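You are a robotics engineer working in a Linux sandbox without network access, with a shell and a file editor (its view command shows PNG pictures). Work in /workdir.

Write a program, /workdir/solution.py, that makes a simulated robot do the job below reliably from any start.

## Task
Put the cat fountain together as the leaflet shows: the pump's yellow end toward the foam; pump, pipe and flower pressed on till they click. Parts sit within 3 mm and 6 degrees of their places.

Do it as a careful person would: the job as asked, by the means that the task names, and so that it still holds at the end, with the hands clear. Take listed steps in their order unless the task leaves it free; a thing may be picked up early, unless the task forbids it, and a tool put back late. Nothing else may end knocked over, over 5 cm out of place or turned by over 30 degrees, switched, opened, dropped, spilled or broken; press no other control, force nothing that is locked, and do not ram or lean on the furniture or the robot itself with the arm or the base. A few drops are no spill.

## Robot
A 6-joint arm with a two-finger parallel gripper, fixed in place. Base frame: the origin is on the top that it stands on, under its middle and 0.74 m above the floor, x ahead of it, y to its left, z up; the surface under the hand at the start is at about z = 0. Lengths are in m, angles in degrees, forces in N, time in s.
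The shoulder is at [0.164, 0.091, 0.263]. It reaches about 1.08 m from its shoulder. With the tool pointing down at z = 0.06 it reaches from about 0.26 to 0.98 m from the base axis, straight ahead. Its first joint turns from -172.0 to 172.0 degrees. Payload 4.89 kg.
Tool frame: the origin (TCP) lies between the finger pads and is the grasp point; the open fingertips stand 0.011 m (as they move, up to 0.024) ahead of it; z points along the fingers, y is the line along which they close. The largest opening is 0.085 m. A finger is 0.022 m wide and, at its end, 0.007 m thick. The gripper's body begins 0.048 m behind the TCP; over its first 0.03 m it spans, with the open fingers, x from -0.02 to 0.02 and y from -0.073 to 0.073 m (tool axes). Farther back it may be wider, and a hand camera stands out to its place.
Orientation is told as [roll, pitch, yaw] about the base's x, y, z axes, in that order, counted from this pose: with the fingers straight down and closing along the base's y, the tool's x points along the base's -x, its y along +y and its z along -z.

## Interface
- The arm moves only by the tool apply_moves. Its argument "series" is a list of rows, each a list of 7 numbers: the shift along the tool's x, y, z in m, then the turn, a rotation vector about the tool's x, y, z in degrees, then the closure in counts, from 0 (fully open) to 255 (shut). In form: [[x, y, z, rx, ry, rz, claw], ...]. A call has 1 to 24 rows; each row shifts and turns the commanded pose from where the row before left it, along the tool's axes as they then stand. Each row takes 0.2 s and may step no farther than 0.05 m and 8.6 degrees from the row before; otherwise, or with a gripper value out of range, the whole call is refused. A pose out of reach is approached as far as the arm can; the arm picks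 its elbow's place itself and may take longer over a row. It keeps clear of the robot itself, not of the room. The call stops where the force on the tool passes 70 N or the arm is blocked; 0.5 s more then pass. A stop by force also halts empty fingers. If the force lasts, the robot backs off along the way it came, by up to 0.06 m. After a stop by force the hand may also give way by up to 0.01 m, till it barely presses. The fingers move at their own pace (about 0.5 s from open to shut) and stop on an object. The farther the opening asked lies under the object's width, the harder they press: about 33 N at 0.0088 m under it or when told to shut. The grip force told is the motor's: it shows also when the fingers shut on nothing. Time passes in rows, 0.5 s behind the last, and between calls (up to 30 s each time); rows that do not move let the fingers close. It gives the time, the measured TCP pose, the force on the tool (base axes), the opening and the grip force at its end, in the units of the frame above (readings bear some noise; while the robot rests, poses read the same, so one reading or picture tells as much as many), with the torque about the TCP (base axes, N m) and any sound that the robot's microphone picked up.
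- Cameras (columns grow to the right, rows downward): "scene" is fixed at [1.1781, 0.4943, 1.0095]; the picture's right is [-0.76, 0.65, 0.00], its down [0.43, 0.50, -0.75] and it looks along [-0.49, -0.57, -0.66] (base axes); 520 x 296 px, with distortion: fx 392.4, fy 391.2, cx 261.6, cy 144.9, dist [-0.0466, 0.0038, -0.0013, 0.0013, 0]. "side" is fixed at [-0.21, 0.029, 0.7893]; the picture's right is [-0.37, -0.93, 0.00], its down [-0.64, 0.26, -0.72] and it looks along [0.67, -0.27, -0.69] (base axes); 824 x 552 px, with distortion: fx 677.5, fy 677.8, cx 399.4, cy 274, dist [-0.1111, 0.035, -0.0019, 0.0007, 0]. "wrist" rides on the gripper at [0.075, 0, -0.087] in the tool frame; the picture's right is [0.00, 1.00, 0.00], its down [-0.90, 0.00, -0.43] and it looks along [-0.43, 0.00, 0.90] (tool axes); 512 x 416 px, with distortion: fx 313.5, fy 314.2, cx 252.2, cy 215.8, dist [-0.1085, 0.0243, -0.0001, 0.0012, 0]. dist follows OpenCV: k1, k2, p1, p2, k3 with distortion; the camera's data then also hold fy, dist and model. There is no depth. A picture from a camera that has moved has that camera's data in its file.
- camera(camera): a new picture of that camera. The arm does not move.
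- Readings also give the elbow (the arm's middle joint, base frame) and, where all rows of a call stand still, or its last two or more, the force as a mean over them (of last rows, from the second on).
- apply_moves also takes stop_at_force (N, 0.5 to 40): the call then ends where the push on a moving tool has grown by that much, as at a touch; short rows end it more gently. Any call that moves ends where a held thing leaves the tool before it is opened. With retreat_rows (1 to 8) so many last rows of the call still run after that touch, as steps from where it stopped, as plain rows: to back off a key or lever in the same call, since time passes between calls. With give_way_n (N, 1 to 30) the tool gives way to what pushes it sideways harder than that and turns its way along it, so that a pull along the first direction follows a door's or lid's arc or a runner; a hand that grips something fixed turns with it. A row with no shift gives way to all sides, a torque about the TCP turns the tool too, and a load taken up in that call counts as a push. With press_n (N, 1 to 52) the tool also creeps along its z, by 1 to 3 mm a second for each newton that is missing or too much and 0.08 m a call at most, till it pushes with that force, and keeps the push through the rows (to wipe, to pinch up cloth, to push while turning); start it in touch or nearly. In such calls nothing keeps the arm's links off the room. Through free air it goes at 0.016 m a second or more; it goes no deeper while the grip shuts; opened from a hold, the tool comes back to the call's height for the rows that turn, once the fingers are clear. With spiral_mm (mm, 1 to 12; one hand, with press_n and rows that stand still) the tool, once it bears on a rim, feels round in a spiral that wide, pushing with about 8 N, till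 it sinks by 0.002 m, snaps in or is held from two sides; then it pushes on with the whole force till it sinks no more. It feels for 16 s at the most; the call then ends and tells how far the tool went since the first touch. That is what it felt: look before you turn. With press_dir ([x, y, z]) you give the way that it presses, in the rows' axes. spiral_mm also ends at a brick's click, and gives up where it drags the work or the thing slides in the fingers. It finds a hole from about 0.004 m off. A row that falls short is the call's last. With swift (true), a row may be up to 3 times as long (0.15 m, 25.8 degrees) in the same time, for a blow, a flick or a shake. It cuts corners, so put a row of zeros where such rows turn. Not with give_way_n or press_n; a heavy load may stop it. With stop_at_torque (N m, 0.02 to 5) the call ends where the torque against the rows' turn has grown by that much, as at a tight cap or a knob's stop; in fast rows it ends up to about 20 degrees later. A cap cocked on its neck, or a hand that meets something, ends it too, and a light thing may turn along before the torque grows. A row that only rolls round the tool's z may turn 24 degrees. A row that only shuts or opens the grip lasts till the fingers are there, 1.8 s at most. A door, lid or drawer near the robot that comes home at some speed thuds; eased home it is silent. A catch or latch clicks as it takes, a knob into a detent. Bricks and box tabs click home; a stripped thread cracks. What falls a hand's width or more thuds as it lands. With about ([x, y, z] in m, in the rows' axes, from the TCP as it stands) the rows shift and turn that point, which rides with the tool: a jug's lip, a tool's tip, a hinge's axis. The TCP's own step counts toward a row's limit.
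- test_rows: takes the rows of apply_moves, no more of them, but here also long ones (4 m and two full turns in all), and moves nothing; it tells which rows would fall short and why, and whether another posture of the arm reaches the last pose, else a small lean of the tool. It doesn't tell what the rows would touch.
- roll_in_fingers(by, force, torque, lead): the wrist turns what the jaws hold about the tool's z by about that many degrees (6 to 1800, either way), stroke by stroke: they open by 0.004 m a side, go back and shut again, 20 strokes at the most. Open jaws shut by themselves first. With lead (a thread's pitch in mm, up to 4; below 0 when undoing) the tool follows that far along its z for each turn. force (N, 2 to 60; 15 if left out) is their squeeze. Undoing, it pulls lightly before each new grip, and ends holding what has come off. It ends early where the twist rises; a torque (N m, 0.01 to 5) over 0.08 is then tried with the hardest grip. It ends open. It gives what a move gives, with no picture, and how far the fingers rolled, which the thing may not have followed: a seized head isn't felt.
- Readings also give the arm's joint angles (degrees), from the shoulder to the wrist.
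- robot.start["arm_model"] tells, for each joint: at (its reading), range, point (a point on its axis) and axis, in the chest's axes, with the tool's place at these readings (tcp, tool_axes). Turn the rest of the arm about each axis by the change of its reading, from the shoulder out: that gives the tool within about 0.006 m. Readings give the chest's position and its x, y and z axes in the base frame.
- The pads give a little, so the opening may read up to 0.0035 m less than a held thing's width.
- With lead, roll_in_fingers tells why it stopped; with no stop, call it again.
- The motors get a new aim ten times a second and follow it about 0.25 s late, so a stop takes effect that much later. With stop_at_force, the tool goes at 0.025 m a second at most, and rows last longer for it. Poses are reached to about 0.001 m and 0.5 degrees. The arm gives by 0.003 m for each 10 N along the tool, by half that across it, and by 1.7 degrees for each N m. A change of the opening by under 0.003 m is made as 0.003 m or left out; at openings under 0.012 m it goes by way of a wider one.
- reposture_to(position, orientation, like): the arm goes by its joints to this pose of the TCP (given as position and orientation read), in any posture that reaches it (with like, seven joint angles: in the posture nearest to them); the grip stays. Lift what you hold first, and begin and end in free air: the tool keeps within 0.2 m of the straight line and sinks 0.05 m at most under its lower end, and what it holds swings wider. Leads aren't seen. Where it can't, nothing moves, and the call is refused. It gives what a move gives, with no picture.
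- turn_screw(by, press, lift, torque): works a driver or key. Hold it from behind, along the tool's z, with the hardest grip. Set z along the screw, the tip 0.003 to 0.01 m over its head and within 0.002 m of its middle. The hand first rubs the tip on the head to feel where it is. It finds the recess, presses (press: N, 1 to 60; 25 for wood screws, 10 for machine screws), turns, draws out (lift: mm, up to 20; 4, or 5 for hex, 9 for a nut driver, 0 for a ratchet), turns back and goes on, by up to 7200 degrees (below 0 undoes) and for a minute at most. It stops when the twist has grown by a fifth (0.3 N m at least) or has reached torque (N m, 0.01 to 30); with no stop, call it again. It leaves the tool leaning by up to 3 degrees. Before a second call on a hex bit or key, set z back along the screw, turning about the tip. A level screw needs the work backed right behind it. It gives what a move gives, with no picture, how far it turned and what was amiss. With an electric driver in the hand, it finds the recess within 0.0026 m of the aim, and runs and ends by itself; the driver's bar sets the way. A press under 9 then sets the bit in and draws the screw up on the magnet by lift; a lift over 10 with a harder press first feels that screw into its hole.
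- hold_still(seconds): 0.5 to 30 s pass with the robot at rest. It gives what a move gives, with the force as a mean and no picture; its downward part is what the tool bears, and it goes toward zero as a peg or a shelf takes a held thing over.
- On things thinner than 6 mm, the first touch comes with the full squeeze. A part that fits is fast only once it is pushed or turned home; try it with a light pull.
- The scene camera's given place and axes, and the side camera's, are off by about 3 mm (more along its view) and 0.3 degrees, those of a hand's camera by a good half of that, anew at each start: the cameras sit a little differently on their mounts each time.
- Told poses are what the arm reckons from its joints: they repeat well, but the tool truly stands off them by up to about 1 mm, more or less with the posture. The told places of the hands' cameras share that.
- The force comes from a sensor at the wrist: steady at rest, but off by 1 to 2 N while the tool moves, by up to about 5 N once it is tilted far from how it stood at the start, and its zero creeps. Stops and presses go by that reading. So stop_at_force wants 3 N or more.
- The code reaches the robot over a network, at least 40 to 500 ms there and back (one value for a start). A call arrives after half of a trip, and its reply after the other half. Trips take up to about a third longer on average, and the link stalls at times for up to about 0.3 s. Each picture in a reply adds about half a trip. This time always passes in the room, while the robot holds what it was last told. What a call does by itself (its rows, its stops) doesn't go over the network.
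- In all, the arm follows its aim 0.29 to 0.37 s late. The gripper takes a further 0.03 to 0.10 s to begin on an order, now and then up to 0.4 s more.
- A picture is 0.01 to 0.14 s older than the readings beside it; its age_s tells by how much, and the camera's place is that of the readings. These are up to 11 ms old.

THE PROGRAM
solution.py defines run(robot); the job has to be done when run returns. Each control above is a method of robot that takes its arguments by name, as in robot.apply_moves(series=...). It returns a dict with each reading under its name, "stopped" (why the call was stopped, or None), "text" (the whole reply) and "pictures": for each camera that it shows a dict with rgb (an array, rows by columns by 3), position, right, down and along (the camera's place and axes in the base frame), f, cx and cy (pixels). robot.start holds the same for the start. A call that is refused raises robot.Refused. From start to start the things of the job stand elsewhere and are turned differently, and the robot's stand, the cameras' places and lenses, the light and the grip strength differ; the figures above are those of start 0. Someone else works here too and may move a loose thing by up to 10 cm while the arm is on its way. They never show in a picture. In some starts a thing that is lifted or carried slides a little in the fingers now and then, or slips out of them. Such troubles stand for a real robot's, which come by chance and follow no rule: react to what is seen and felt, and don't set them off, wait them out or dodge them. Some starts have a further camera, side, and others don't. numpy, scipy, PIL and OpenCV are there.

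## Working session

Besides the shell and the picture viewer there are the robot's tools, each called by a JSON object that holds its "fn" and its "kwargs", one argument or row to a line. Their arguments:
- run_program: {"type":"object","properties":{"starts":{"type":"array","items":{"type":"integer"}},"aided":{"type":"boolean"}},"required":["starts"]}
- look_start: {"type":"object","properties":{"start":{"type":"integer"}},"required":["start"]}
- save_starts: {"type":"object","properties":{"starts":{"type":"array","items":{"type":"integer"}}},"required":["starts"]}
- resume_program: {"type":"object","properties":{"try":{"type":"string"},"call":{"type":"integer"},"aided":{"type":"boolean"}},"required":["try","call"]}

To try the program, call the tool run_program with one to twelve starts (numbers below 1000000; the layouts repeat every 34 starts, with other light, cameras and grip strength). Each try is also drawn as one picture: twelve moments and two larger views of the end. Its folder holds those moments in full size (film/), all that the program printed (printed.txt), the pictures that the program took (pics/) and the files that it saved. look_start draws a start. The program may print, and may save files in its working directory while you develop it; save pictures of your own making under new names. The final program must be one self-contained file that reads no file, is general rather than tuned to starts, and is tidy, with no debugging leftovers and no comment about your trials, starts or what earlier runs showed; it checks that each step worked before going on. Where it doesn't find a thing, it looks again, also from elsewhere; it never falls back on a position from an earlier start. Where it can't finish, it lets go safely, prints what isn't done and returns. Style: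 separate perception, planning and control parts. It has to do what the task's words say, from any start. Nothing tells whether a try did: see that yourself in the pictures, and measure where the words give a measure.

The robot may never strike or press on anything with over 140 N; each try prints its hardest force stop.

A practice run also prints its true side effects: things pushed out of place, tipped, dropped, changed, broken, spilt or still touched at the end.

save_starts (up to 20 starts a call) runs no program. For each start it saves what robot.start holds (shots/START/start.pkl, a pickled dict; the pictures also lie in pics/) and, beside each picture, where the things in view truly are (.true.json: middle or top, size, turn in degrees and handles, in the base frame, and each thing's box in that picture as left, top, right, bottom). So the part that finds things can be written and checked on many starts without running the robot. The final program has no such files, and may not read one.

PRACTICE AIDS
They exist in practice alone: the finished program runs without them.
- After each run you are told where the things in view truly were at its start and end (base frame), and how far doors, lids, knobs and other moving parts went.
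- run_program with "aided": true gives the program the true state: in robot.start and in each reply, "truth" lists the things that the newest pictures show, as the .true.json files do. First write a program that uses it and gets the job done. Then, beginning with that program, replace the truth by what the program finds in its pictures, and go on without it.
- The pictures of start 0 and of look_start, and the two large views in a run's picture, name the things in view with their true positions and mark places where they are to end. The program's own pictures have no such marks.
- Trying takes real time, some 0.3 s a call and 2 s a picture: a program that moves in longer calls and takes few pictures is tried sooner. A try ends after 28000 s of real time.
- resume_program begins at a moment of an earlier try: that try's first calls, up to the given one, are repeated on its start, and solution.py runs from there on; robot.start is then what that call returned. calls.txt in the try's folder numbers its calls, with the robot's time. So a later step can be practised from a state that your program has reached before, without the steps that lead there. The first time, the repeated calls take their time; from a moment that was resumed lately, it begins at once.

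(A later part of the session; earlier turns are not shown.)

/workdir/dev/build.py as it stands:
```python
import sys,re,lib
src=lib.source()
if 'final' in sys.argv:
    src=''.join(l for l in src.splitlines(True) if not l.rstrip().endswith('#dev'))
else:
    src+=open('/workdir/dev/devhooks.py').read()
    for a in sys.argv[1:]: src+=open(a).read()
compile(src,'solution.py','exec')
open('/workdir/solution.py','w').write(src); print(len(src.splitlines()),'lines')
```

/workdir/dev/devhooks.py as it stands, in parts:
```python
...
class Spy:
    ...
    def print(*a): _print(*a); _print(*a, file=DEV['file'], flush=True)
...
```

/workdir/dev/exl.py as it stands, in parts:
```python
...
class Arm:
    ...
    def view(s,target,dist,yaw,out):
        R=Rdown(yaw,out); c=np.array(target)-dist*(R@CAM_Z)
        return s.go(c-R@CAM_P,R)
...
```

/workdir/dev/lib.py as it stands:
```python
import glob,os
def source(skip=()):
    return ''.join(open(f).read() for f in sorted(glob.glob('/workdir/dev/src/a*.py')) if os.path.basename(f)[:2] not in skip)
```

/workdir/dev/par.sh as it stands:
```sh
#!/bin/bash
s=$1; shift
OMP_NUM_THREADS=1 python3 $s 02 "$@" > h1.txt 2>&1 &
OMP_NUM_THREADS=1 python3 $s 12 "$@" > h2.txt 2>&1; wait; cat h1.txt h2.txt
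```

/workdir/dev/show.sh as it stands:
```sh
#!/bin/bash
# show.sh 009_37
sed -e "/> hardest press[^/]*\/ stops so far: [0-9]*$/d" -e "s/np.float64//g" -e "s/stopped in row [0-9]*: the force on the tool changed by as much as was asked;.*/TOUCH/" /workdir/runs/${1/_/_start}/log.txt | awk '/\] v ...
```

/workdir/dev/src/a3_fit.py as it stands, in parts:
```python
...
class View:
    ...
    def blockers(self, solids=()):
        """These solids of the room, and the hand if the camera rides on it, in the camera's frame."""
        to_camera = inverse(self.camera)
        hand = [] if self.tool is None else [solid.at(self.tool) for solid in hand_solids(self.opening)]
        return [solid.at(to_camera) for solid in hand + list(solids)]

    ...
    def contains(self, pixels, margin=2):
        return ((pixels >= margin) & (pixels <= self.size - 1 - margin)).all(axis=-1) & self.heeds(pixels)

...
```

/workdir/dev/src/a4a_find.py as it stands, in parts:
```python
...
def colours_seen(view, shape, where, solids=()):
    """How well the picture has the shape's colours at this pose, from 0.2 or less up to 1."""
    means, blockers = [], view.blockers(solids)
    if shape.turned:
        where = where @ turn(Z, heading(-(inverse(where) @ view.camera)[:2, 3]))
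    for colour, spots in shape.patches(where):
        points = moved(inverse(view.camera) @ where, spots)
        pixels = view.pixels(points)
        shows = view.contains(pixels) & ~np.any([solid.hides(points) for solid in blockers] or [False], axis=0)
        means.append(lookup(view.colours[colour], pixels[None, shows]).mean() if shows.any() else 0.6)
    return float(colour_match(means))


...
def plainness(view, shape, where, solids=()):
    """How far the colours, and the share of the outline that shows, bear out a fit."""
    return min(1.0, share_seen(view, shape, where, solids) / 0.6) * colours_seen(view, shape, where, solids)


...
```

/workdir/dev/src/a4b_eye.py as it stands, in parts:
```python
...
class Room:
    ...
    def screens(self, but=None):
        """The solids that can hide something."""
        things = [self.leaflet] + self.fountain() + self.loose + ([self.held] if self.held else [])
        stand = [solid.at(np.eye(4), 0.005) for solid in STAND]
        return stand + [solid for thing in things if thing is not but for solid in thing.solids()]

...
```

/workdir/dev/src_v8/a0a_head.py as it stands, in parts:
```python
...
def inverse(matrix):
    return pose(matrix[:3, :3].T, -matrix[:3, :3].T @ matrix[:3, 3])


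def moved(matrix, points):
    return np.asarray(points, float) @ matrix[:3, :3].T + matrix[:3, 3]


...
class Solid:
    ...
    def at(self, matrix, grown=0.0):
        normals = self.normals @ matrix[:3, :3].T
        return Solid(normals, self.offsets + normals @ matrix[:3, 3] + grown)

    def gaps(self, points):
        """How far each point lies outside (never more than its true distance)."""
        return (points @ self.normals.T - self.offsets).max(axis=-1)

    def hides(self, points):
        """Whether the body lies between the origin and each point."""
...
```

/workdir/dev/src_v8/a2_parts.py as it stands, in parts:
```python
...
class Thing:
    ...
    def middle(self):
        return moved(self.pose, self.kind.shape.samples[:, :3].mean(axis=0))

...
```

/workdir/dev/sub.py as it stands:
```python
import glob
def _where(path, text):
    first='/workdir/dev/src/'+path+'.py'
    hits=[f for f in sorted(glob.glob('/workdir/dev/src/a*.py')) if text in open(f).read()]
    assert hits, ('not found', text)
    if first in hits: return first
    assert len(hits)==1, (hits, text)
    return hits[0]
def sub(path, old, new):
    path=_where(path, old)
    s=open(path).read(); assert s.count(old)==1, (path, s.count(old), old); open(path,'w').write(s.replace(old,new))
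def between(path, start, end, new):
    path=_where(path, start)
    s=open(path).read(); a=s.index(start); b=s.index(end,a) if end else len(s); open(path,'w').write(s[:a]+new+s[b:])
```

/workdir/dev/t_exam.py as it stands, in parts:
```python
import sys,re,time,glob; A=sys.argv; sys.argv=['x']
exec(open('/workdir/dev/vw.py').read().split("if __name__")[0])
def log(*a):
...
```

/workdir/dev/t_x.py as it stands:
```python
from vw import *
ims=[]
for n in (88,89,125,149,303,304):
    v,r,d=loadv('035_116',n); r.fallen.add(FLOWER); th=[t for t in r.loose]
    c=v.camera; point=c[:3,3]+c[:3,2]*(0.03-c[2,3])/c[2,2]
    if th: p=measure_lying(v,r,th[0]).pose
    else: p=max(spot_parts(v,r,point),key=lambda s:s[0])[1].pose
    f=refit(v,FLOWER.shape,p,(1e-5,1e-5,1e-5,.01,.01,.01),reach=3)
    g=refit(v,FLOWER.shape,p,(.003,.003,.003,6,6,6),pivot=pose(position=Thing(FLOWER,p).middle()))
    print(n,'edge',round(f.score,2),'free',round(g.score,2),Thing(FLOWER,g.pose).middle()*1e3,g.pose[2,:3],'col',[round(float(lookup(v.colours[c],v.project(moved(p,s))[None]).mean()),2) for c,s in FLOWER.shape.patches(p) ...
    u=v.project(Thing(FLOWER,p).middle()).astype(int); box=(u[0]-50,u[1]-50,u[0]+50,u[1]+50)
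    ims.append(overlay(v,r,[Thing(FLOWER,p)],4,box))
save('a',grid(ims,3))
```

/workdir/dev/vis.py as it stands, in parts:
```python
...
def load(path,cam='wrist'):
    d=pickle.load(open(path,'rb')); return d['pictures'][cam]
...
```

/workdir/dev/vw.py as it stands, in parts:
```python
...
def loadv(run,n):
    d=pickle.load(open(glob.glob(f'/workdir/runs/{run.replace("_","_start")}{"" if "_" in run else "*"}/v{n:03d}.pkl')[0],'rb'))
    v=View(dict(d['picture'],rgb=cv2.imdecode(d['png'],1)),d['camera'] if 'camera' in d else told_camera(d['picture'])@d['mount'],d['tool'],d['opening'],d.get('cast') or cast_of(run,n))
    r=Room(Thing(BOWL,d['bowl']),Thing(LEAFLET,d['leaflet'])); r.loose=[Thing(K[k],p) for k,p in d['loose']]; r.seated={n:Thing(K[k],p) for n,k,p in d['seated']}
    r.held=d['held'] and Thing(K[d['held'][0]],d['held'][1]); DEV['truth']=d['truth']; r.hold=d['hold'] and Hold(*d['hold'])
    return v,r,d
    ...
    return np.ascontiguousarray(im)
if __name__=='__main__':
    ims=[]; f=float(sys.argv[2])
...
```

View /workdir/dev/a.png

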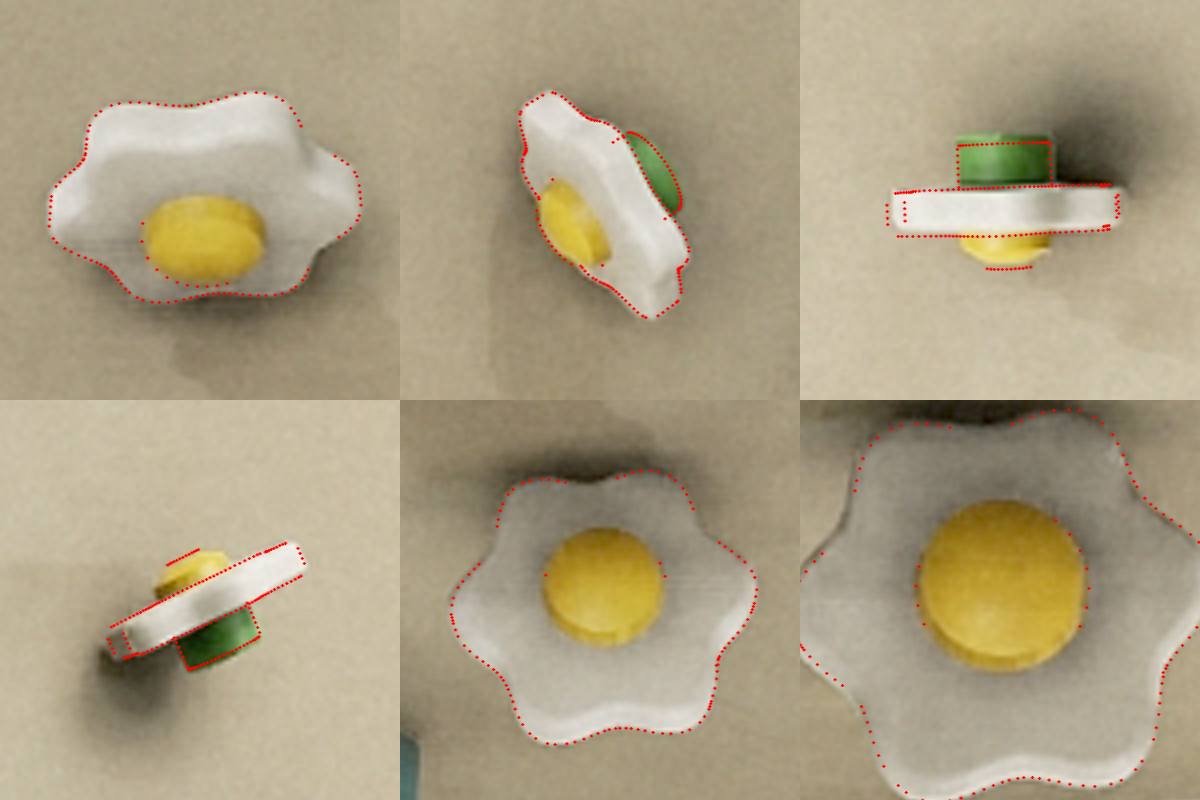

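```bash
cd /workdir/dev; cat > t_reg.py <<'E'
import sys,os; A=sys.argv; sys.argv=['x']
exec(open('/workdir/dev/vw.py').read().split("if __name__")[0])
log=lambda *a:None
runs=[os.path.basename(p).replace('start','') for p in sorted(glob.glob('/workdir/runs/03[45]_*'))][int(A[1][0])::2]
out=[]
for run in runs:
    for n in range(5,70):
        try: v,r,d=loadv(run,n)
        except Exception: break
        if 'confirm' in d['label'] and r.loose:
            tip=moved(v.tool,(0,0,.06)); t=min(r.loose,key=lambda t:np.linalg.norm(t.middle()-tip))
            out.append((run,n,t.kind.name,float(plainness(v,t.kind.shape,t.pose,r.screens(t)))))
pickle.dump(out,open(f'reg{A[2]}{A[1][0]}.pkl','wb'))
E
./par.sh t_reg.py a; cat > e.py <<'E'
from sub import *
sub('a4a_find','''    means, blockers = [], view.blockers(solids)
''','''    means, blockers = [], view.blockers(solids) + [own.at(inverse(view.camera) @ where) for own in shape.solids]
''')
sub('a4a_find','''        shows = view.contains(pixels) & ~np.any([solid.hides(points) for solid in blockers] or [False], axis=0)
''','''        hidden = np.any([solid.hides(points) & (solid.gaps(points) > 0.001) for solid in blockers], axis=0)
        shows = view.contains(pixels) & ~hidden
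''')
E
python3 e.py; ./par.sh t_reg.py b; python3 - <<'E'
import pickle,numpy as np
L=lambda x:pickle.load(open(f'/workdir/dev/reg{x}0.pkl','rb'))+pickle.load(open(f'/workdir/dev/reg{x}1.pkl','rb'))
a,b=L('a'),L('b')
for k in set(x[2] for x in a):
    A=np.array([x[3] for x in a if x[2]==k]);B=np.array([x[3] for x in b if x[2]==k]); print(k,len(A),np.percentile(A,[0,5,25,50]).round(2),np.percentile(B,[0,5,25,50]).round(2),(B-A).min().round(2))
print([(x[:3],round(x[3],2)) for x in b if x[3]<.55])
E
python3 t_x.py | grep -v edge | cut -c1-150
```

```text
foam 38 [0.86 0.91 1.   1.  ] [0.86 0.91 1.   1.  ] 0.0
dish 31 [0.74 0.83 0.92 1.  ] [0.74 0.83 0.92 1.  ] 0.0
filter 77 [0.04 0.88 0.99 1.  ] [0.04 0.88 0.99 1.  ] 0.0
holder 42 [0.45 0.94 1.   1.  ] [0.45 0.94 1.   1.  ] 0.0
flower 27 [0.19 0.96 1.   1.  ] [0.19 0.96 1.   1.  ] 0.0
pump 44 [0.04 0.71 1.   1.  ] [0.04 0.71 1.   1.  ] 0.0
pipe 42 [0.17 0.79 0.89 0.97] [0.17 0.79 0.95 1.  ] 0.0
[(('035_108', 46, 'filter'), 0.04), (('035_114', 50, 'holder'), 0.45), (('035_116', 28, 'pipe'), 0.17), (('034_103', 22, 'flower'), 0.19), (('034_105', 20, 'pump'), 0.44), (('035_109', 41, 'filter'), 0.04), (('035_111', 28, 'holder'), 0.47), (('035_113', 11, 'pump'), 0.04)]
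[0] lying flower 0.55 None 2.45
[0] spot [('flower', 0.56, None), ('flower', 0.55, None), ('flower', 0.48, None), ('flower', 0.28, None), ('flower', 0.27, None), ('flower', 0.27, Non
[0] spot [('flower', 0.52, None), ('flower', 0.5, None), ('flower', 0.44, None), ('flower', 0.43, None), ('flower', 0.42, None), ('flower', 0.36, None
[0] spot [('flower', 0.54, None), ('flower', 0.52, None), ('flower', 0.47, None), ('flower', 0.37, None), ('flower', 0.33, None), ('flower', 0.24, Non
[0] lying flower 0.59 None 1.91
[0] lying flower 0.45 None 1.16
```

```bash
cd /workdir/dev; python3 build.py; ./show.sh 035_116 | cut -c1-200 | sed -n '/PLAN pipe/,/CHECK pipe/p' | grep -v "fountain\|push"; python3 vw.py 035_116 1.0 28 29 30
```

```text
2382 lines
[187] PLAN pipe False 0.54 20.01 20.0
v27 [198] lying pipe 0.65 None 0.26
v28 [200] lying pipe 0.27 None 29.61
pipe: the part has been moved
[200] PLAN pipe True 0.01 0.01 0.0
v29 [208] lying pipe 0.62 None 65.22
pipe: the part has been moved
[208] PLAN pipe True 2.68 45.0 47.6
v30 [214] lying pipe 0.53 None 0.89
v31 [216] lying pipe 0.54 None 0.38
[222] gripped 0.02 0.02 42.9
v32 [224] held pipe fast [-0.15 -0.01 -0.11] [0.   0.28 0.04] [0.54 0.57 0.53 0.54 0.56]
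v33 [229] held pipe slid-swung [-0.36 -0.02  0.03] [ 0.02  6.74 -0.01] [0.18 0.5  0.18 0.34 0.52]
v34 [234] held pipe fast [-0.23 -0.05  0.03] [ 0.02  0.18 -0.01] [0.55 0.57 0.54 0.56 0.6 ]
[237]    > TOUCH
[237] touch pipe [0.17 0.36 8.81] [ 0.11 -0.39 -0.31] [-0.2 -0.6  1.6] True
[238]    > TOUCH
[238] touch pipe [0.31 0.1  8.81] [ 0.11 -0.39 -0.21] [ 0.2 -0.6  1.5] True
v35 [239] held pipe fast [-0.23 -0.04  0.03] [ 0.01  0.19 -0.  ] [0.54 0.57 0.54 0.55 0.59]
[242]    > TOUCH
[242] touch pipe [-0.48  0.65  9.01] [-0.12  0.31  0.22] [-0.3  0.   1. ] True
[244]    > TOUCH
[244] touch pipe [-0.47  0.62  8.99] [-0.12  0.01  0.22] [ 0.1 -0.3  1.1] True
v36 [245] held pipe fast [-0.25 -0.06  0.03] [ 0.01  0.18 -0.01] [0.55 0.59 0.55 0.56 0.62]
[248]    > TOUCH
[248] touch pipe [0.15 0.55 8.95] [ 0.19 -0.19 -0.2 ] [-0.3 -0.3  1.1] True
[249]    > TOUCH
[249] touch pipe [0.06 0.6  8.94] [ 0.19 -0.49 -0.2 ] [-0.1 -0.5  1.2] True
v37 [250] held pipe fast [-0.22 -0.05  0.03] [ 0.01  0.19 -0.  ] [0.54 0.57 0.54 0.55 0.6 ]
[253]    > TOUCH
[253] touch pipe [0.26 0.03 8.8 ] [-0.05 -0.    0.16] [-0.4  0.   1.5] True
[255]    > TOUCH
[255] touch pipe [ 0.27 -0.07  8.78] [-0.12 -0.3   0.2 ] [ 0.1 -0.3  1.1] True
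v38 [256] held pipe fast [-0.22 -0.05  0.02] [ 0.01  0.17 -0.  ] [0.54 0.56 0.54 0.55 0.59]
[259]    > TOUCH
[259] touch pipe [ 0.27 -0.29  8.73] [ 0.03 -0.08 -0.13] [-0.5  0.1  1.3] True
[260]    > TOUCH
[260] touch pipe [ 0.28 -0.22  8.71] [ 0.03 -0.38 -0.13] [-0.1 -0.2  1.3] True
v39 [262] held pipe fast [-0.22 -0.04  0.03] [ 0.01  0.19 -0.  ] [0.54 0.57 0.54 0.56 0.6 ]
[264]    > TOUCH
[264] touch pipe [-0.26  0.12  8.8 ] [ 0.18 -0.   -0.02] [-0.6 -0.1  1.6] True
[266]    > TOUCH
[266] touch pipe [-0.35  0.11  8.8 ] [ 0.18 -0.   -0.02] [-1.   0.1  2.1] True
v40 [267] held pipe fast [-0.22 -0.05  0.03] [ 0.01  0.19 -0.01] [0.56 0.59 0.56 0.57 0.63]
[270]    > TOUCH
[270] touch pipe [-0.57 -0.22  8.9 ] [ 0.19  0.   -0.03] [-0.3  0.   1.3] True
[271]    > TOUCH
[271] touch pipe [-0.55 -0.26  8.88] [ 0.19 -0.3  -0.03] [-0.1 -0.1  1.1] True
v41 [273] held pipe fast [-0.24 -0.04  0.03] [ 0.01  0.21 -0.  ] [0.54 0.56 0.54 0.55 0.6 ]
[276]    > TOUCH
[276] touch pipe [ 0.29 -0.21  8.75] [-0.2  -0.22  0.06] [-0.6  0.1  1.5] True
[277]    > TOUCH
[277] touch pipe [ 0.09 -0.19  8.75] [-0.12 -0.22 -0.07] [-0.6  0.   1.2] True
v42 [278] held pipe fast [-0.22 -0.04  0.03] [ 0.01  0.21 -0.  ] [0.55 0.58 0.54 0.56 0.61]
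[281]    > TOUCH
[281] touch pipe [-0.39 -0.47  9.13] [-0.04 -0.11 -0.05] [-0.4  0.1  1.4] True
[282]    > TOUCH
[282] touch pipe [-0.7  -0.3   9.13] [ 0.03 -0.11  0.02] [-0.6  0.   2.1] True
v43 [284] held pipe fast [-0.21 -0.04  0.02] [ 0.01  0.2  -0.  ] [0.54 0.57 0.54 0.55 0.6 ]
[287]    > TOUCH
[287] touch pipe [0.08 0.02 8.83] [-0.04 -0.1   0.01] [-0.1 -0.1  1.5] True
[288]    > TOUCH
[288] touch pipe [-0.55  0.26  8.9 ] [ 0.03 -0.    0.07] [ 0.1 -0.7  2.1] True
v44 [289] held pipe fast [-0.22 -0.05  0.03] [ 0.01  0.21 -0.  ] [0.54 0.58 0.54 0.56 0.6 ]
[292]    > TOUCH
[292] touch pipe [ 0.14 -0.09  8.83] [-0.04 -0.12  0.05] [-0.5 -0.2  1.1] True
[294]    > TOUCH
[294] touch pipe [-0.16  0.02  8.83] [ 0.11 -0.12 -0.02] [-0.8  0.3  1.6] True
v45 [295] held pipe fast [-0.22 -0.04  0.03] [ 0.01  0.22 -0.  ] [0.54 0.56 0.54 0.55 0.59]
[298]    > TOUCH
[298] touch pipe [-0.25 -0.17  8.83] [ 0.11 -0.13  0.  ] [-0.8  0.2  1.6] True
[299]    > TOUCH
[299] touch pipe [-0.24 -0.21  8.81] [ 0.11 -0.43  0.  ] [-0.2  0.   1.3] True
v46 [300] held pipe fast [-0.23 -0.05  0.03] [ 0.01  0.2  -0.  ] [0.55 0.58 0.55 0.56 0.62]
[303]    > TOUCH
[303] touch pipe [-0.35 -0.3   8.94] [-0.19  0.19  0.05] [-0.4  0.2  1.5] True
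[305]    > TOUCH
[305] touch pipe [-0.57 -0.06  8.92] [-0.19 -0.11  0.05] [ 0.  -0.4  1.3] True
v47 [306] held pipe fast [-0.23 -0.04  0.03] [ 0.01  0.23 -0.  ] [0.53 0.58 0.53 0.55 0.6 ]
[309]    > TOUCH
[309] touch pipe [0.81 0.45 8.59] [ 0.26 -0.33  0.03] [-0.3 -0.2  2.2] True
[310]    > TOUCH
[310] touch pipe [0.77 0.52 8.59] [ 0.03 -0.33  0.03] [-0.3  0.   1.6] True
v48 [312] held pipe fast [-0.22 -0.03  0.03] [ 0.01  0.23 -0.  ] [0.55 0.58 0.54 0.56 0.61]
[315]    > TOUCH
[315] touch pipe [0.15 0.2  8.93] [ 0.11 -0.14  0.03] [-0.9 -0.3  1.1] True
[316]    > TOUCH
[316] touch pipe [0.05 0.38 8.96] [ 0.18 -0.24  0.09] [-1.2 -0.2  1.3] True
v49 [317] held pipe fast [-0.22 -0.04  0.03] [ 0.01  0.22 -0.  ] [0.54 0.58 0.54 0.56 0.61]
[320]    > TOUCH
[320] touch pipe [0.14 0.35 8.9 ] [ 0.03 -0.02 -0.06] [-0.4 -0.2  1.6] True
[322]    > TOUCH
[322] touch pipe [0.15 0.32 8.88] [ 0.03 -0.32 -0.06] [-0.6 -0.5  1.8] True
v50 [323] held pipe fast [-0.22 -0.05  0.03] [ 0.01  0.23 -0.  ] [0.54 0.57 0.54 0.56 0.6 ]
[326]    > TOUCH
[326] touch pipe [-0.16 -0.1   8.84] [ 0.18  0.16 -0.08] [-0.8  0.   1.3] True
[327]    > TOUCH
[327] touch pipe [-0.26 -0.05  8.83] [ 0.18 -0.14 -0.08] [-0.3  0.1  1.2] True
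v51 [328] held pipe fast [-0.23 -0.05  0.03] [ 0.01  0.24 -0.  ] [0.54 0.58 0.54 0.55 0.6 ]
[331]    > TOUCH
[331] touch pipe [-0.12 -0.54  8.7 ] [-0.27 -0.05  0.09] [-0.3 -0.3  1.6] True
[333]    > TOUCH
[333] touch pipe [-0.33 -0.48  8.66] [-0.34 -0.25  0.03] [-0.1 -0.3  1.6] True
v52 [334] held pipe fast [-0.23 -0.05  0.03] [ 0.01  0.24 -0.  ] [0.55 0.58 0.55 0.56 0.62]
[337]    > TOUCH
[337] touch pipe [-0.64  0.11  8.63] [ 0.11 -0.15  0.13] [-0.6  0.2  1.5] True
[338]    > TOUCH
[338] touch pipe [-0.63  0.08  8.62] [ 0.11 -0.45  0.13] [-0.2  0.   1.4] True
v53 [340] held pipe fast [-0.23 -0.04  0.03] [ 0.01  0.24 -0.  ] [0.54 0.57 0.54 0.56 0.6 ]
[343]    > TOUCH
[343] touch pipe [ 0.27 -0.15  7.11] [-0.19  0.25  0.05] [-0.2  0.1  0.4] True
[345]    > TOUCH
[345] touch pipe [0.57 0.04 2.02] [-0.27 -0.45  0.08] [-0.8  0.1  3.3] True
[349] CHECK pipe [-0.03 -0.26  0.  ] [0.   0.   0.28] 0.6 [-0.23 -0.32  2.08] [-0.05 -0.09  0.36] 0.61 False
```

View /workdir/dev/a.png

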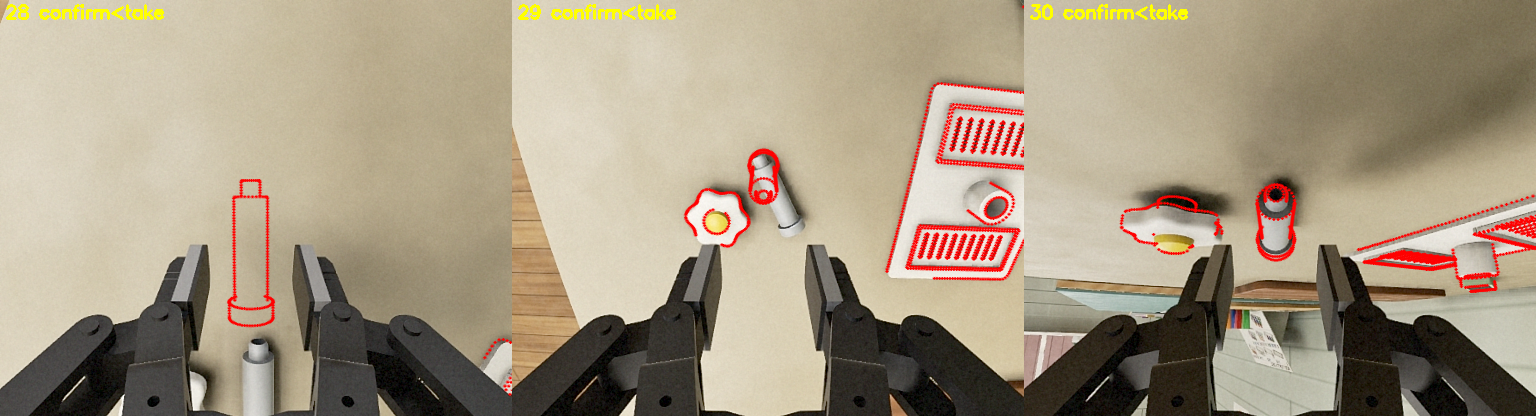

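```bash
cd /workdir/dev; ls; wc -l src/*; cat build.py
```

```text
a.png
allstarts.pkl
b.png
ba.py
ba2.py
brief.sh
build.py
c.png
cal0.txt
common.py
crop.py
d.png
devhooks.py
e.py
e1.py
e2.py
e3.py
e4.py
e5.py
e6.py
exl.py
exp1.py
exp2.py
exp3.py
exp_tail.py
explore_lib.py
h1.txt
h2.txt
kin.py
l0.txt
l1.txt
last.py
lay.py
layouts.txt
leaflets.pkl
lib.py
m2.py
mkexp.py
move.txt
move1.txt
par.sh
plain.txt
plan_after.txt
plan_before.txt
proto_models.py
rect.py
rega0.pkl
rega1.pkl
regb0.pkl
regb1.pkl
s0.txt
s1.txt
selfcol.py
sheet0.png
sheet1.png
sheet2.png
show.sh
sight
slides.py
spot_after.txt
spot_before.txt
src
src_v1
src_v2
src_v3
src_v4
src_v5
src_v6
src_v7
src_v8
st_a.py
st_b.py
stress.py
sub.py
t_admit.py
t_c.py
t_cal.py
t_cal2.py
t_cast.py
t_cast2.py
t_cast3.py
t_col.py
t_cols.py
t_dbg.py
t_dbg2.py
t_exam.py
t_f.py
t_find.py
t_flat.py
t_flower.py
t_held.py
t_hit.py
t_hit2.py
t_hue.py
t_land.py
t_leaf.py
t_leaf2.py
t_noway.py
t_order.py
t_perch.py
t_pipe.py
t_plan.py
t_pole.py
t_reg.py
t_rigid.py
t_self.py
t_settle.py
t_sight.py
t_slips.py
t_sliver.py
t_spot.py
t_stand.py
t_strip.py
t_true_hold.py
t_x.py
t_y.py
t_yaw.py
tumble.txt
tumble1.txt
vis.py
vw.py
   144 src/a0a_head.py
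    39 src/a0b_hand.py
   122 src/a1_shapes.py
   274 src/a2_parts.py
   220 src/a3_fit.py
   136 src/a4a_find.py
   325 src/a4b_eye.py
   172 src/a5_plan.py
   268 src/a6_tasks.py
    91 src/a7_arm.py
   189 src/a8_scout.py
   355 src/a9_job.py
  2335 total
import sys,re,lib
src=lib.source()
if 'final' in sys.argv:
    src=''.join(l for l in src.splitlines(True) if not l.rstrip().endswith('#dev'))
else:
    src+=open('/workdir/dev/devhooks.py').read()
    for a in sys.argv[1:]: src+=open(a).read()
compile(src,'solution.py','exec')
open('/workdir/solution.py','w').write(src); print(len(src.splitlines()),'lines')
```

```bash
cd /workdir/dev; cat src/a9_job*
```

```text
# ======================================================================================
# Control: the job
# ======================================================================================

# Where a part is tried over its seat, one after the other: x, y and yaw.
AROUND = ((0, 1), (0, -1), (1, 0), (-1, 0), (0.7, 0.7), (-0.7, -0.7), (0.7, -0.7), (-0.7, 0.7))
RINGS = ((0.0, 1, 0.0), (0.0007, 4, 0.0), (0.0008, 4, 0.3), (0.0016, 8, -0.3), (0.0027, 8, 0.0))
TRIALS = [(size * x, size * y, yaw) for size, count, yaw in RINGS for x, y in AROUND[:count]]


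class Job:
    """Fetches and fits the parts one after the other, and mends what goes wrong."""

    ATTEMPTS = 12

    def __init__(self, robot):
        self.arm = Arm(robot)
        self.scout = Scout(robot, self.arm)
        self.room = None
        self.done = []
        self.grasp = None      # the tool in the held part's frame, as last known for sure
        self.origin = None     # where the part in work was last on the table
        self.banned = []       # tool poses at which taking or leaving a part has failed

    def assemble(self):
        self.arm.set_opening(WIDEST, wait=False)
        self.scout.find_room()
        self.room = self.scout.room
        self.persist("bowl", self.scout.measure_bowl)
        self.persist("parts", lambda: self.scout.search(self.room.bowl.pose[:3, 3], 0.5))
        for step in STEPS:
            self.origin, self.banned = self.room.bowl.pose, []
            self.persist(step.name, lambda: self.carry_out(step))
            self.done.append(step.name)

    def persist(self, name, action):
        for _ in range(self.ATTEMPTS):
            try:
                return action()
            except Setback as setback:
                print(f"{name}: {setback}")
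                self.recover()
        raise Setback(f"gave up on the {name}")

    def carry_out(self, step):
        self.fit(step)
        if step.kind.knob:
            self.press_home(step)
        if step.kind is FLOWER:
            self.turn_square(step)

    def fit(self, step):
        """Brings a step's part to its seat, by way of stopovers where that is needed."""
        for _ in range(4):
            if step.name in self.room.seated:
                return
            thing = self.locate(step.kind)
            transfer, direct = plan_transfer(self.room, thing, step, self.banned)
            if transfer is None:
                self.make_room(thing)
                raise Setback("there is no way to take the part there")
            log("PLAN", step.name, direct, transfer.cost, tilt(thing.pose @ transfer.hold.tool), tilt(transfer.target @ transfer.hold.tool))  #dev
            self.take(thing, transfer)
            try:
                if direct:
                    return self.insert(step, transfer.target)
                self.put_down(transfer.target)
            except Blocked:
                self.banned.append(transfer.target @ transfer.hold.tool)
                raise
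        raise Setback("the part does not come to lie as it should")

    def make_room(self, thing):
        """For a part that cannot be taken: moves aside what crowds it, plans less warily, and looks for it anew."""
        room = self.room
        other, transfer = plan_clearing(room, thing)
        if other:
            log("CLEARING", other.kind.name, transfer.cost)  #dev
            self.take(other, transfer)
            self.put_down(transfer.target)
        elif room.berth < 0.003:
            self.scout.phantoms.append(thing)
        self.origin, self.banned, room.berth = thing.pose, [], max(0.002, room.berth - 0.005)
        room.loose.remove(thing)

    def locate(self, kind):
        """The nearest part of a kind. If none is found, the whole table is looked over afresh."""
        room = self.room
        if kind in room.missing():
            self.scout.search(self.origin[:3, 3], 0.15, kind)
        if not any(thing.kind is kind for thing in room.loose):
            room.loose, self.scout.phantoms = [], []
            room.fallen.add(kind)
            self.scout.search(self.origin[:3, 3], 0.5)
        things = [thing for thing in room.loose if thing.kind is kind]
        if not things:
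            raise Setback("the part was not found")
        return min(things, key=lambda thing: distance(thing.pose, self.origin))

    # Taking a part

    def take(self, thing, transfer):
        arm, scout, room, hold = self.arm, self.scout, self.room, transfer.hold
        self.origin, rise = thing.pose, rise_from(room, thing)
        arm.set_opening(transfer.opening, wait=False)
        space, pick = scout.space(), thing.pose @ hold.tool
        back = next((back for back in (0.11, 0.08, 0.06) if space.least_clearance(
            pick @ shift(z=-back), pick @ shift(z=-BACK_OFF)) > 0.002), BACK_OFF)
        self.banned.append(pick)
        scout.travel(pick @ shift(z=-back))
        scout.confirm(thing)
        for _ in range(3):
            arm.move(thing.pose @ hold.tool @ shift(z=-BACK_OFF))
            if scout.confirm(thing):
                break
        self.origin, pick = thing.pose, thing.pose @ hold.tool
        arm.move(pick @ shift(z=0.005 - BACK_OFF))
        if arm.feel(pick, 6.0, 0.005):
            arm.move(pick @ shift(z=-BACK_OFF))
            raise Setback("the fingers met something")
        arm.set_opening(0.62 * hold.width if thing.kind.soft else 0.0)
        log("gripped", arm.opening, hold.width, arm.grip_force)  #dev
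        if not self.grips(thing.kind, hold):
            arm.set_opening(transfer.opening)
            arm.move(pick @ shift(z=-BACK_OFF))
            raise Setback("the fingers did not close on the part")
        self.banned.pop()
        room.loose.remove(thing)
        miss = inverse(pick) @ arm.tool
        self.grasp = hold.tool @ shift(miss[0, 3], 0.0, miss[2, 3]) @ turn(Y, rotation_vector(miss)[1])
        room.held, room.hold, thing.perched = thing, hold._replace(tool=self.grasp), False
        arm.follow(plan_lift(scout.space(), arm.aim, rise))
        self.check_hold()

    def grips(self, kind, hold):
        if kind.soft:
            return self.arm.opening > self.arm.asked_opening() + 0.0008
        return abs(self.arm.opening - hold.width + 0.001) < 0.004

    def check_hold(self):
        """Measures the part in the fingers and gives the picture; it is a setback if the part is gone."""
        room, view = self.room, self.scout.shoot()
        found, slid = measure_held(view, room, view.tool @ inverse(self.grasp))
        if slid or found.score < 0.25:
            self.arm.wait()
        if not self.grips(room.held.kind, room.hold):
            self.origin = room.held.pose
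            self.abandon()
            raise Setback("the part has left the fingers")
        if found.score >= 0.25:
            room.held.pose = found.pose
            room.hold = room.hold._replace(tool=inverse(found.pose) @ view.tool)
            swing = turn_between(self.grasp, room.hold.tool)
            self.grasp = room.hold.tool if slid else self.grasp
            if swing > 22:
                raise Setback("the part has swung round in the fingers")
        return view

    def abandon(self):
        """Gives up the held part. What is still between the fingers is first lowered on to what is beneath it."""
        arm, room = self.arm, self.room
        room.fallen.add(room.held.kind)
        room.held = None
        if arm.opening > arm.asked_opening() + 0.002:
            for _ in range(8):
                if arm.feel(raised(arm.aim, -0.04)):
                    break
            arm.set_opening(arm.opening + 0.012)
        arm.move(plan_retreat(self.scout.space(), arm.aim))

    # Putting it down

    def let_go(self, opening):
        arm, room, thing = self.arm, self.room, self.room.held
        thing.pose = arm.tool @ inverse(room.hold.tool)
        arm.set_opening(opening)
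        room.held = None
        return thing

    def put_down(self, place):
        """Leaves the held part on the table, at this place if it can be, else at a free one nearby."""
        arm, room, kind = self.arm, self.room, self.room.held.kind
        place, opening = plan_release(room.hold, resting_sites(room, kind, place))
        if place is None:
            raise Setback("there is no place to put the part down")
        self.scout.travel(lifted(place @ room.hold.tool))
        self.check_hold()
        arm.move(raised(place, 0.012) @ room.hold.tool)
        arm.feel(raised(place, -0.008) @ room.hold.tool, 4.0, 0.002)
        thing = self.let_go(opening)
        thing.pose = self.origin = place
        room.loose.append(thing)
        arm.move(arm.aim @ shift(z=-BACK_OFF), 0.015)

    def insert(self, step, planned):
        """Carries the held part over its seat, feeds it in, lets go and looks at the result."""
        arm, room, kind = self.arm, self.room, step.kind
        variant = inverse(room.seat(step)) @ planned
        hover = hover_height(kind, planned)
        self.scout.travel(plan_peek(self.scout.space(), kind, raised(planned, hover), room.hold))
        self.check_both(rough=True)
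        arm.move(raised(room.seat(step) @ variant, hover) @ room.hold.tool)
        level = kind.entry
        for trial in TRIALS:
            arm.move(raised(room.seat(step) @ variant, level + 0.008) @ room.hold.tool)
            self.check_both()
            seat = room.seat(step) @ variant
            _, opening = plan_release(room.hold, [seat_site(room, step, seat, room.obstacles())])
            if opening is None:
                raise Setback("the part cannot go in as it is held")
            clicks = arm.clicks
            level = self.feed(kind, seat @ flat_pose(*trial), level + 0.003)
            if level is None:
                break
        else:
            raise Blocked("the part does not go in")
        if kind.knob and arm.clicks == clicks and tilt(arm.aim) < 15:
            arm.press_till_click(38.0, 0.004)
        thing = self.let_go(opening)
        thing.clicked = arm.clicks > clicks
        room.loose.append(thing)
        arm.move(arm.aim @ shift(z=-BACK_OFF), 0.015)
        self.inspect(step, thing)

    def check_both(self, rough=False):
        """Measures the held part and the bowl in one picture."""
        if not self.scout.track_fountain(self.check_hold(), rough):
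            raise Setback("the bowl has been moved")

    def feed(self, kind, seat, height):
        """Lowers the held part from this height. Gives None if it goes in, else the height at which it catches."""
        arm, hold = self.arm, self.room.hold
        arm.move(raised(seat, height) @ hold.tool)
        for force in kind.pushes:
            touched = arm.feel(raised(seat, -0.006) @ hold.tool, force, 0.001 if kind.soft else 0.002)
            error = inverse(seat) @ arm.tool @ inverse(hold.tool)
            log("touch", kind.name, error[:3, 3] * 1e3, rotation_vector(error), arm.force, touched)  #dev
            if not touched:
                raise Blocked("the part has not met its seat")
            if error[2, 3] < (0.0035 if kind.knob else 0.0024):
                return None
        if not kind.large:
            return kind.entry
        self.check_hold()  # a large part swings in the fingers where its edge catches
        return float(np.clip(error[2, 3], 0.003, kind.entry))

    def inspect(self, step, thing):
        """Looks at a part that was left in the bowl, and records it as seated if it is."""
        arm, room = self.arm, self.room
        if self.scout.space().least_clearance(arm.aim, raised(arm.aim, 0.04)) > 0.002:
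            arm.move(raised(arm.aim, 0.04))
        view = self.scout.shoot()
        flat = measure_flat(view, room, thing, nearest_variant(step.kind, room.seat(step), thing.pose))
        askew = measure_askew([view], thing, room.screens(thing))
        room.loose.remove(thing)
        room.seated[step.name], thing.pose = thing, flat.pose
        self.scout.track_fountain(view)
        thing.pose = nearest_variant(step.kind, flat.pose, room.bowl.pose)
        log("CHECK", step.name, *[x for f in (flat, askew) for e in [inverse(nearest_variant(step.kind, room.bowl.pose @ step.seat, f.pose)) @ f.pose] for x in (e[:3, 3] * 1e3, rotation_vector(e), f.score)], thing.clicked)  #dev
        needed = max(0.25, (0.95 if step.kind.large else 0.7) * askew.score)
        sits = any(found.score > needed and room.is_seat(step, found.pose) for found in (flat, askew))
        if not sits and not thing.clicked:
            room.unseat(step, askew.pose)
            raise Setback("the part does not sit right")

    def press_home(self, step):
        """Presses on a part that has not clicked yet with the shut fingertips."""
        arm, thing = self.arm, self.room.seated[step.name]
        if thing.clicked:
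            return
        tool = plan_press(self.room, thing)
        if tool is None:
            raise Setback("the fingertips cannot get at the part")
        self.scout.travel(raised(tool, 0.03))
        arm.set_opening(0.0)
        clicks = arm.clicks
        arm.move(raised(tool, 0.008))
        if arm.feel(raised(tool, -0.006)) and arm.clicks == clicks:
            log("top", (arm.tool[2, 3] - tool[2, 3]) * 1e3)  #dev
            arm.press_till_click(45.0, 0.005)
        thing.clicked = arm.clicks > clicks
        if thing.clicked and step.base:
            thing.pose = nearest_variant(step.kind, self.room.seat(step), thing.pose)
        arm.move(raised(tool, 0.03), 0.01)
        arm.set_opening(0.05, wait=False)
        self.scout.review_fountain()
        if not thing.clicked:
            self.room.unseat(step, thing.pose)
            raise Setback("the part has not clicked")

    def turn_square(self, step):
        """A round joint clicks at any angle, so the part is turned afterwards if it is not square with the bowl."""
        arm, room, thing = self.arm, self.room, self.room.seated[step.name]
        view = self.scout.review_fountain()
        seat = nearest_variant(step.kind, room.seat(step), thing.pose)
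        thing.pose = max((measure_flat(view, room, thing, seat @ turn(Z, yaw)) for yaw in (0, -20, 20)),
                         key=lambda found: found.score).pose
        seat = pose(nearest_variant(step.kind, seat, thing.pose)[:3, :3], thing.pose[:3, 3])
        log("SQUARE", rotation_vector(inverse(seat) @ thing.pose)[2], off_truth(FLOWER, thing.pose))  #dev
        if turn_between(seat, thing.pose) < 3:
            return
        source, target = (Site(step.kind, where, room.obstacles(thing), 0.001) for where in (thing.pose, seat))
        transfer = best_transfer(step.kind.holds, source, [target])
        if transfer is None:
            raise Setback("the fingers cannot get at the part")
        arm.set_opening(transfer.opening, wait=False)
        self.scout.travel(thing.pose @ transfer.hold.tool @ shift(z=-BACK_OFF))
        if not arm.feel(thing.pose @ transfer.hold.tool, 6.0, 0.005):
            arm.set_opening(0.0)
            arm.move(seat @ transfer.hold.tool)
            arm.set_opening(transfer.opening)
        arm.move(arm.aim @ shift(z=-BACK_OFF), 0.015)
        raise Setback("the part sat crooked")

    # After a setback

    def recover(self):
        """Gets the hand empty and clear again."""
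        for _ in range(4):
            try:
                if self.room.held:
                    self.check_hold()
                    rise = rise_from(self.room, self.room.held)
                    if rise:
                        self.arm.move(raised(self.arm.aim, rise), 0.01)
                    self.put_down(self.origin)
                    self.scout.review_fountain()
                if self.scout.space().clearance(self.arm.aim) < 0.01:
                    self.arm.move(plan_retreat(self.scout.space(), self.arm.aim))
                return
            except Setback as setback:
                print(f"then: {setback}")
        raise Setback("the hand could not be freed")

    def finish(self):
        """Lets go of what is still held, low over whatever is beneath it, and draws the hand back."""
        arm = self.arm
        try:
            if self.room and self.room.held:
                self.abandon()
            if self.room and self.scout.space().least_clearance(arm.aim, raised(arm.aim, 0.08)) > 0:
                arm.move(raised(arm.aim, 0.08))
        except Setback as setback:
            print(f"drawing back: {setback}")


def run(robot):
    job = Job(robot)
    try:
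        job.assemble()
    except (Setback, robot.Refused) as reason:
        print(f"Stopped: {reason}")
    job.finish()
    undone = [step.name for step in STEPS if step.name not in job.done]
    print("Not done: " + ", ".join(undone) if undone else "The fountain is put together.")
```

```bash
cd /workdir/dev; ./show.sh 035_116 | grep -n -i -A40 "PLAN pipe" | cut -c1-200 | head -90
```

```text
64:[187] PLAN pipe False 0.54 20.01 20.0
65-v27 [198] lying pipe 0.65 None 0.26
66-v28 [200] lying pipe 0.27 None 29.61
67-pipe: the part has been moved
68:[200] PLAN pipe True 0.01 0.01 0.0
69-v29 [208] lying pipe 0.62 None 65.22
70-pipe: the part has been moved
71:[208] PLAN pipe True 2.68 45.0 47.6
72-v30 [214] lying pipe 0.53 None 0.89
73-v31 [216] lying pipe 0.54 None 0.38
74-[222] gripped 0.02 0.02 42.9
75-v32 [224] held pipe fast [-0.15 -0.01 -0.11] [0.   0.28 0.04] [0.54 0.57 0.53 0.54 0.56]
76-v33 [229] held pipe slid-swung [-0.36 -0.02  0.03] [ 0.02  6.74 -0.01] [0.18 0.5  0.18 0.34 0.52]
77-[231] fountain [-0.25  0.29 -0.13 -0.03] 0.57 216 None
78-v34 [234] held pipe fast [-0.23 -0.05  0.03] [ 0.02  0.18 -0.01] [0.55 0.57 0.54 0.56 0.6 ]
79-[234] fountain [-0.03 -0.37  0.12  0.1 ] 0.57 226 None
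80-[237]    > TOUCH
81-[237] touch pipe [0.17 0.36 8.81] [ 0.11 -0.39 -0.31] [-0.2 -0.6  1.6] True
82-[238]    > TOUCH
83-[238] touch pipe [0.31 0.1  8.81] [ 0.11 -0.39 -0.21] [ 0.2 -0.6  1.5] True
84-v35 [239] held pipe fast [-0.23 -0.04  0.03] [ 0.01  0.19 -0.  ] [0.54 0.57 0.54 0.55 0.59]
85-[239] fountain [-0.02  0.06  0.07  0.27] 0.6 227 None
86-[242]    > TOUCH
87-[242] touch pipe [-0.48  0.65  9.01] [-0.12  0.31  0.22] [-0.3  0.   1. ] True
88-[244]    > TOUCH
89-[244] touch pipe [-0.47  0.62  8.99] [-0.12  0.01  0.22] [ 0.1 -0.3  1.1] True
90-v36 [245] held pipe fast [-0.25 -0.06  0.03] [ 0.01  0.18 -0.01] [0.55 0.59 0.55 0.56 0.62]
91-[245] fountain [ 0.04  0.08 -0.02  0.33] 0.61 226 None
92-[248]    > TOUCH
93-[248] touch pipe [0.15 0.55 8.95] [ 0.19 -0.19 -0.2 ] [-0.3 -0.3  1.1] True
94-[249]    > TOUCH
95-[249] touch pipe [0.06 0.6  8.94] [ 0.19 -0.49 -0.2 ] [-0.1 -0.5  1.2] True
96-v37 [250] held pipe fast [-0.22 -0.05  0.03] [ 0.01  0.19 -0.  ] [0.54 0.57 0.54 0.55 0.6 ]
97-[250] fountain [-0.1   0.    0.04  0.26] 0.61 226 None
98-[253]    > TOUCH
99-[253] touch pipe [0.26 0.03 8.8 ] [-0.05 -0.    0.16] [-0.4  0.   1.5] True
100-[255]    > TOUCH
101-[255] touch pipe [ 0.27 -0.07  8.78] [-0.12 -0.3   0.2 ] [ 0.1 -0.3  1.1] True
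102-v38 [256] held pipe fast [-0.22 -0.05  0.02] [ 0.01  0.17 -0.  ] [0.54 0.56 0.54 0.55 0.59]
103-[256] fountain [ 0.18  0.18 -0.04  0.14] 0.62 219 None
104-[259]    > TOUCH
105-[259] touch pipe [ 0.27 -0.29  8.73] [ 0.03 -0.08 -0.13] [-0.5  0.1  1.3] True
106-[260]    > TOUCH
107-[260] touch pipe [ 0.28 -0.22  8.71] [ 0.03 -0.38 -0.13] [-0.1 -0.2  1.3] True
108-v39 [262] held pipe fast [-0.22 -0.04  0.03] [ 0.01  0.19 -0.  ] [0.54 0.57 0.54 0.56 0.6 ]
109-[262] fountain [-0.22 -0.23  0.02  0.3 ] 0.61 226 None
110-[264]    > TOUCH
111-[264] touch pipe [-0.26  0.12  8.8 ] [ 0.18 -0.   -0.02] [-0.6 -0.1  1.6] True
```

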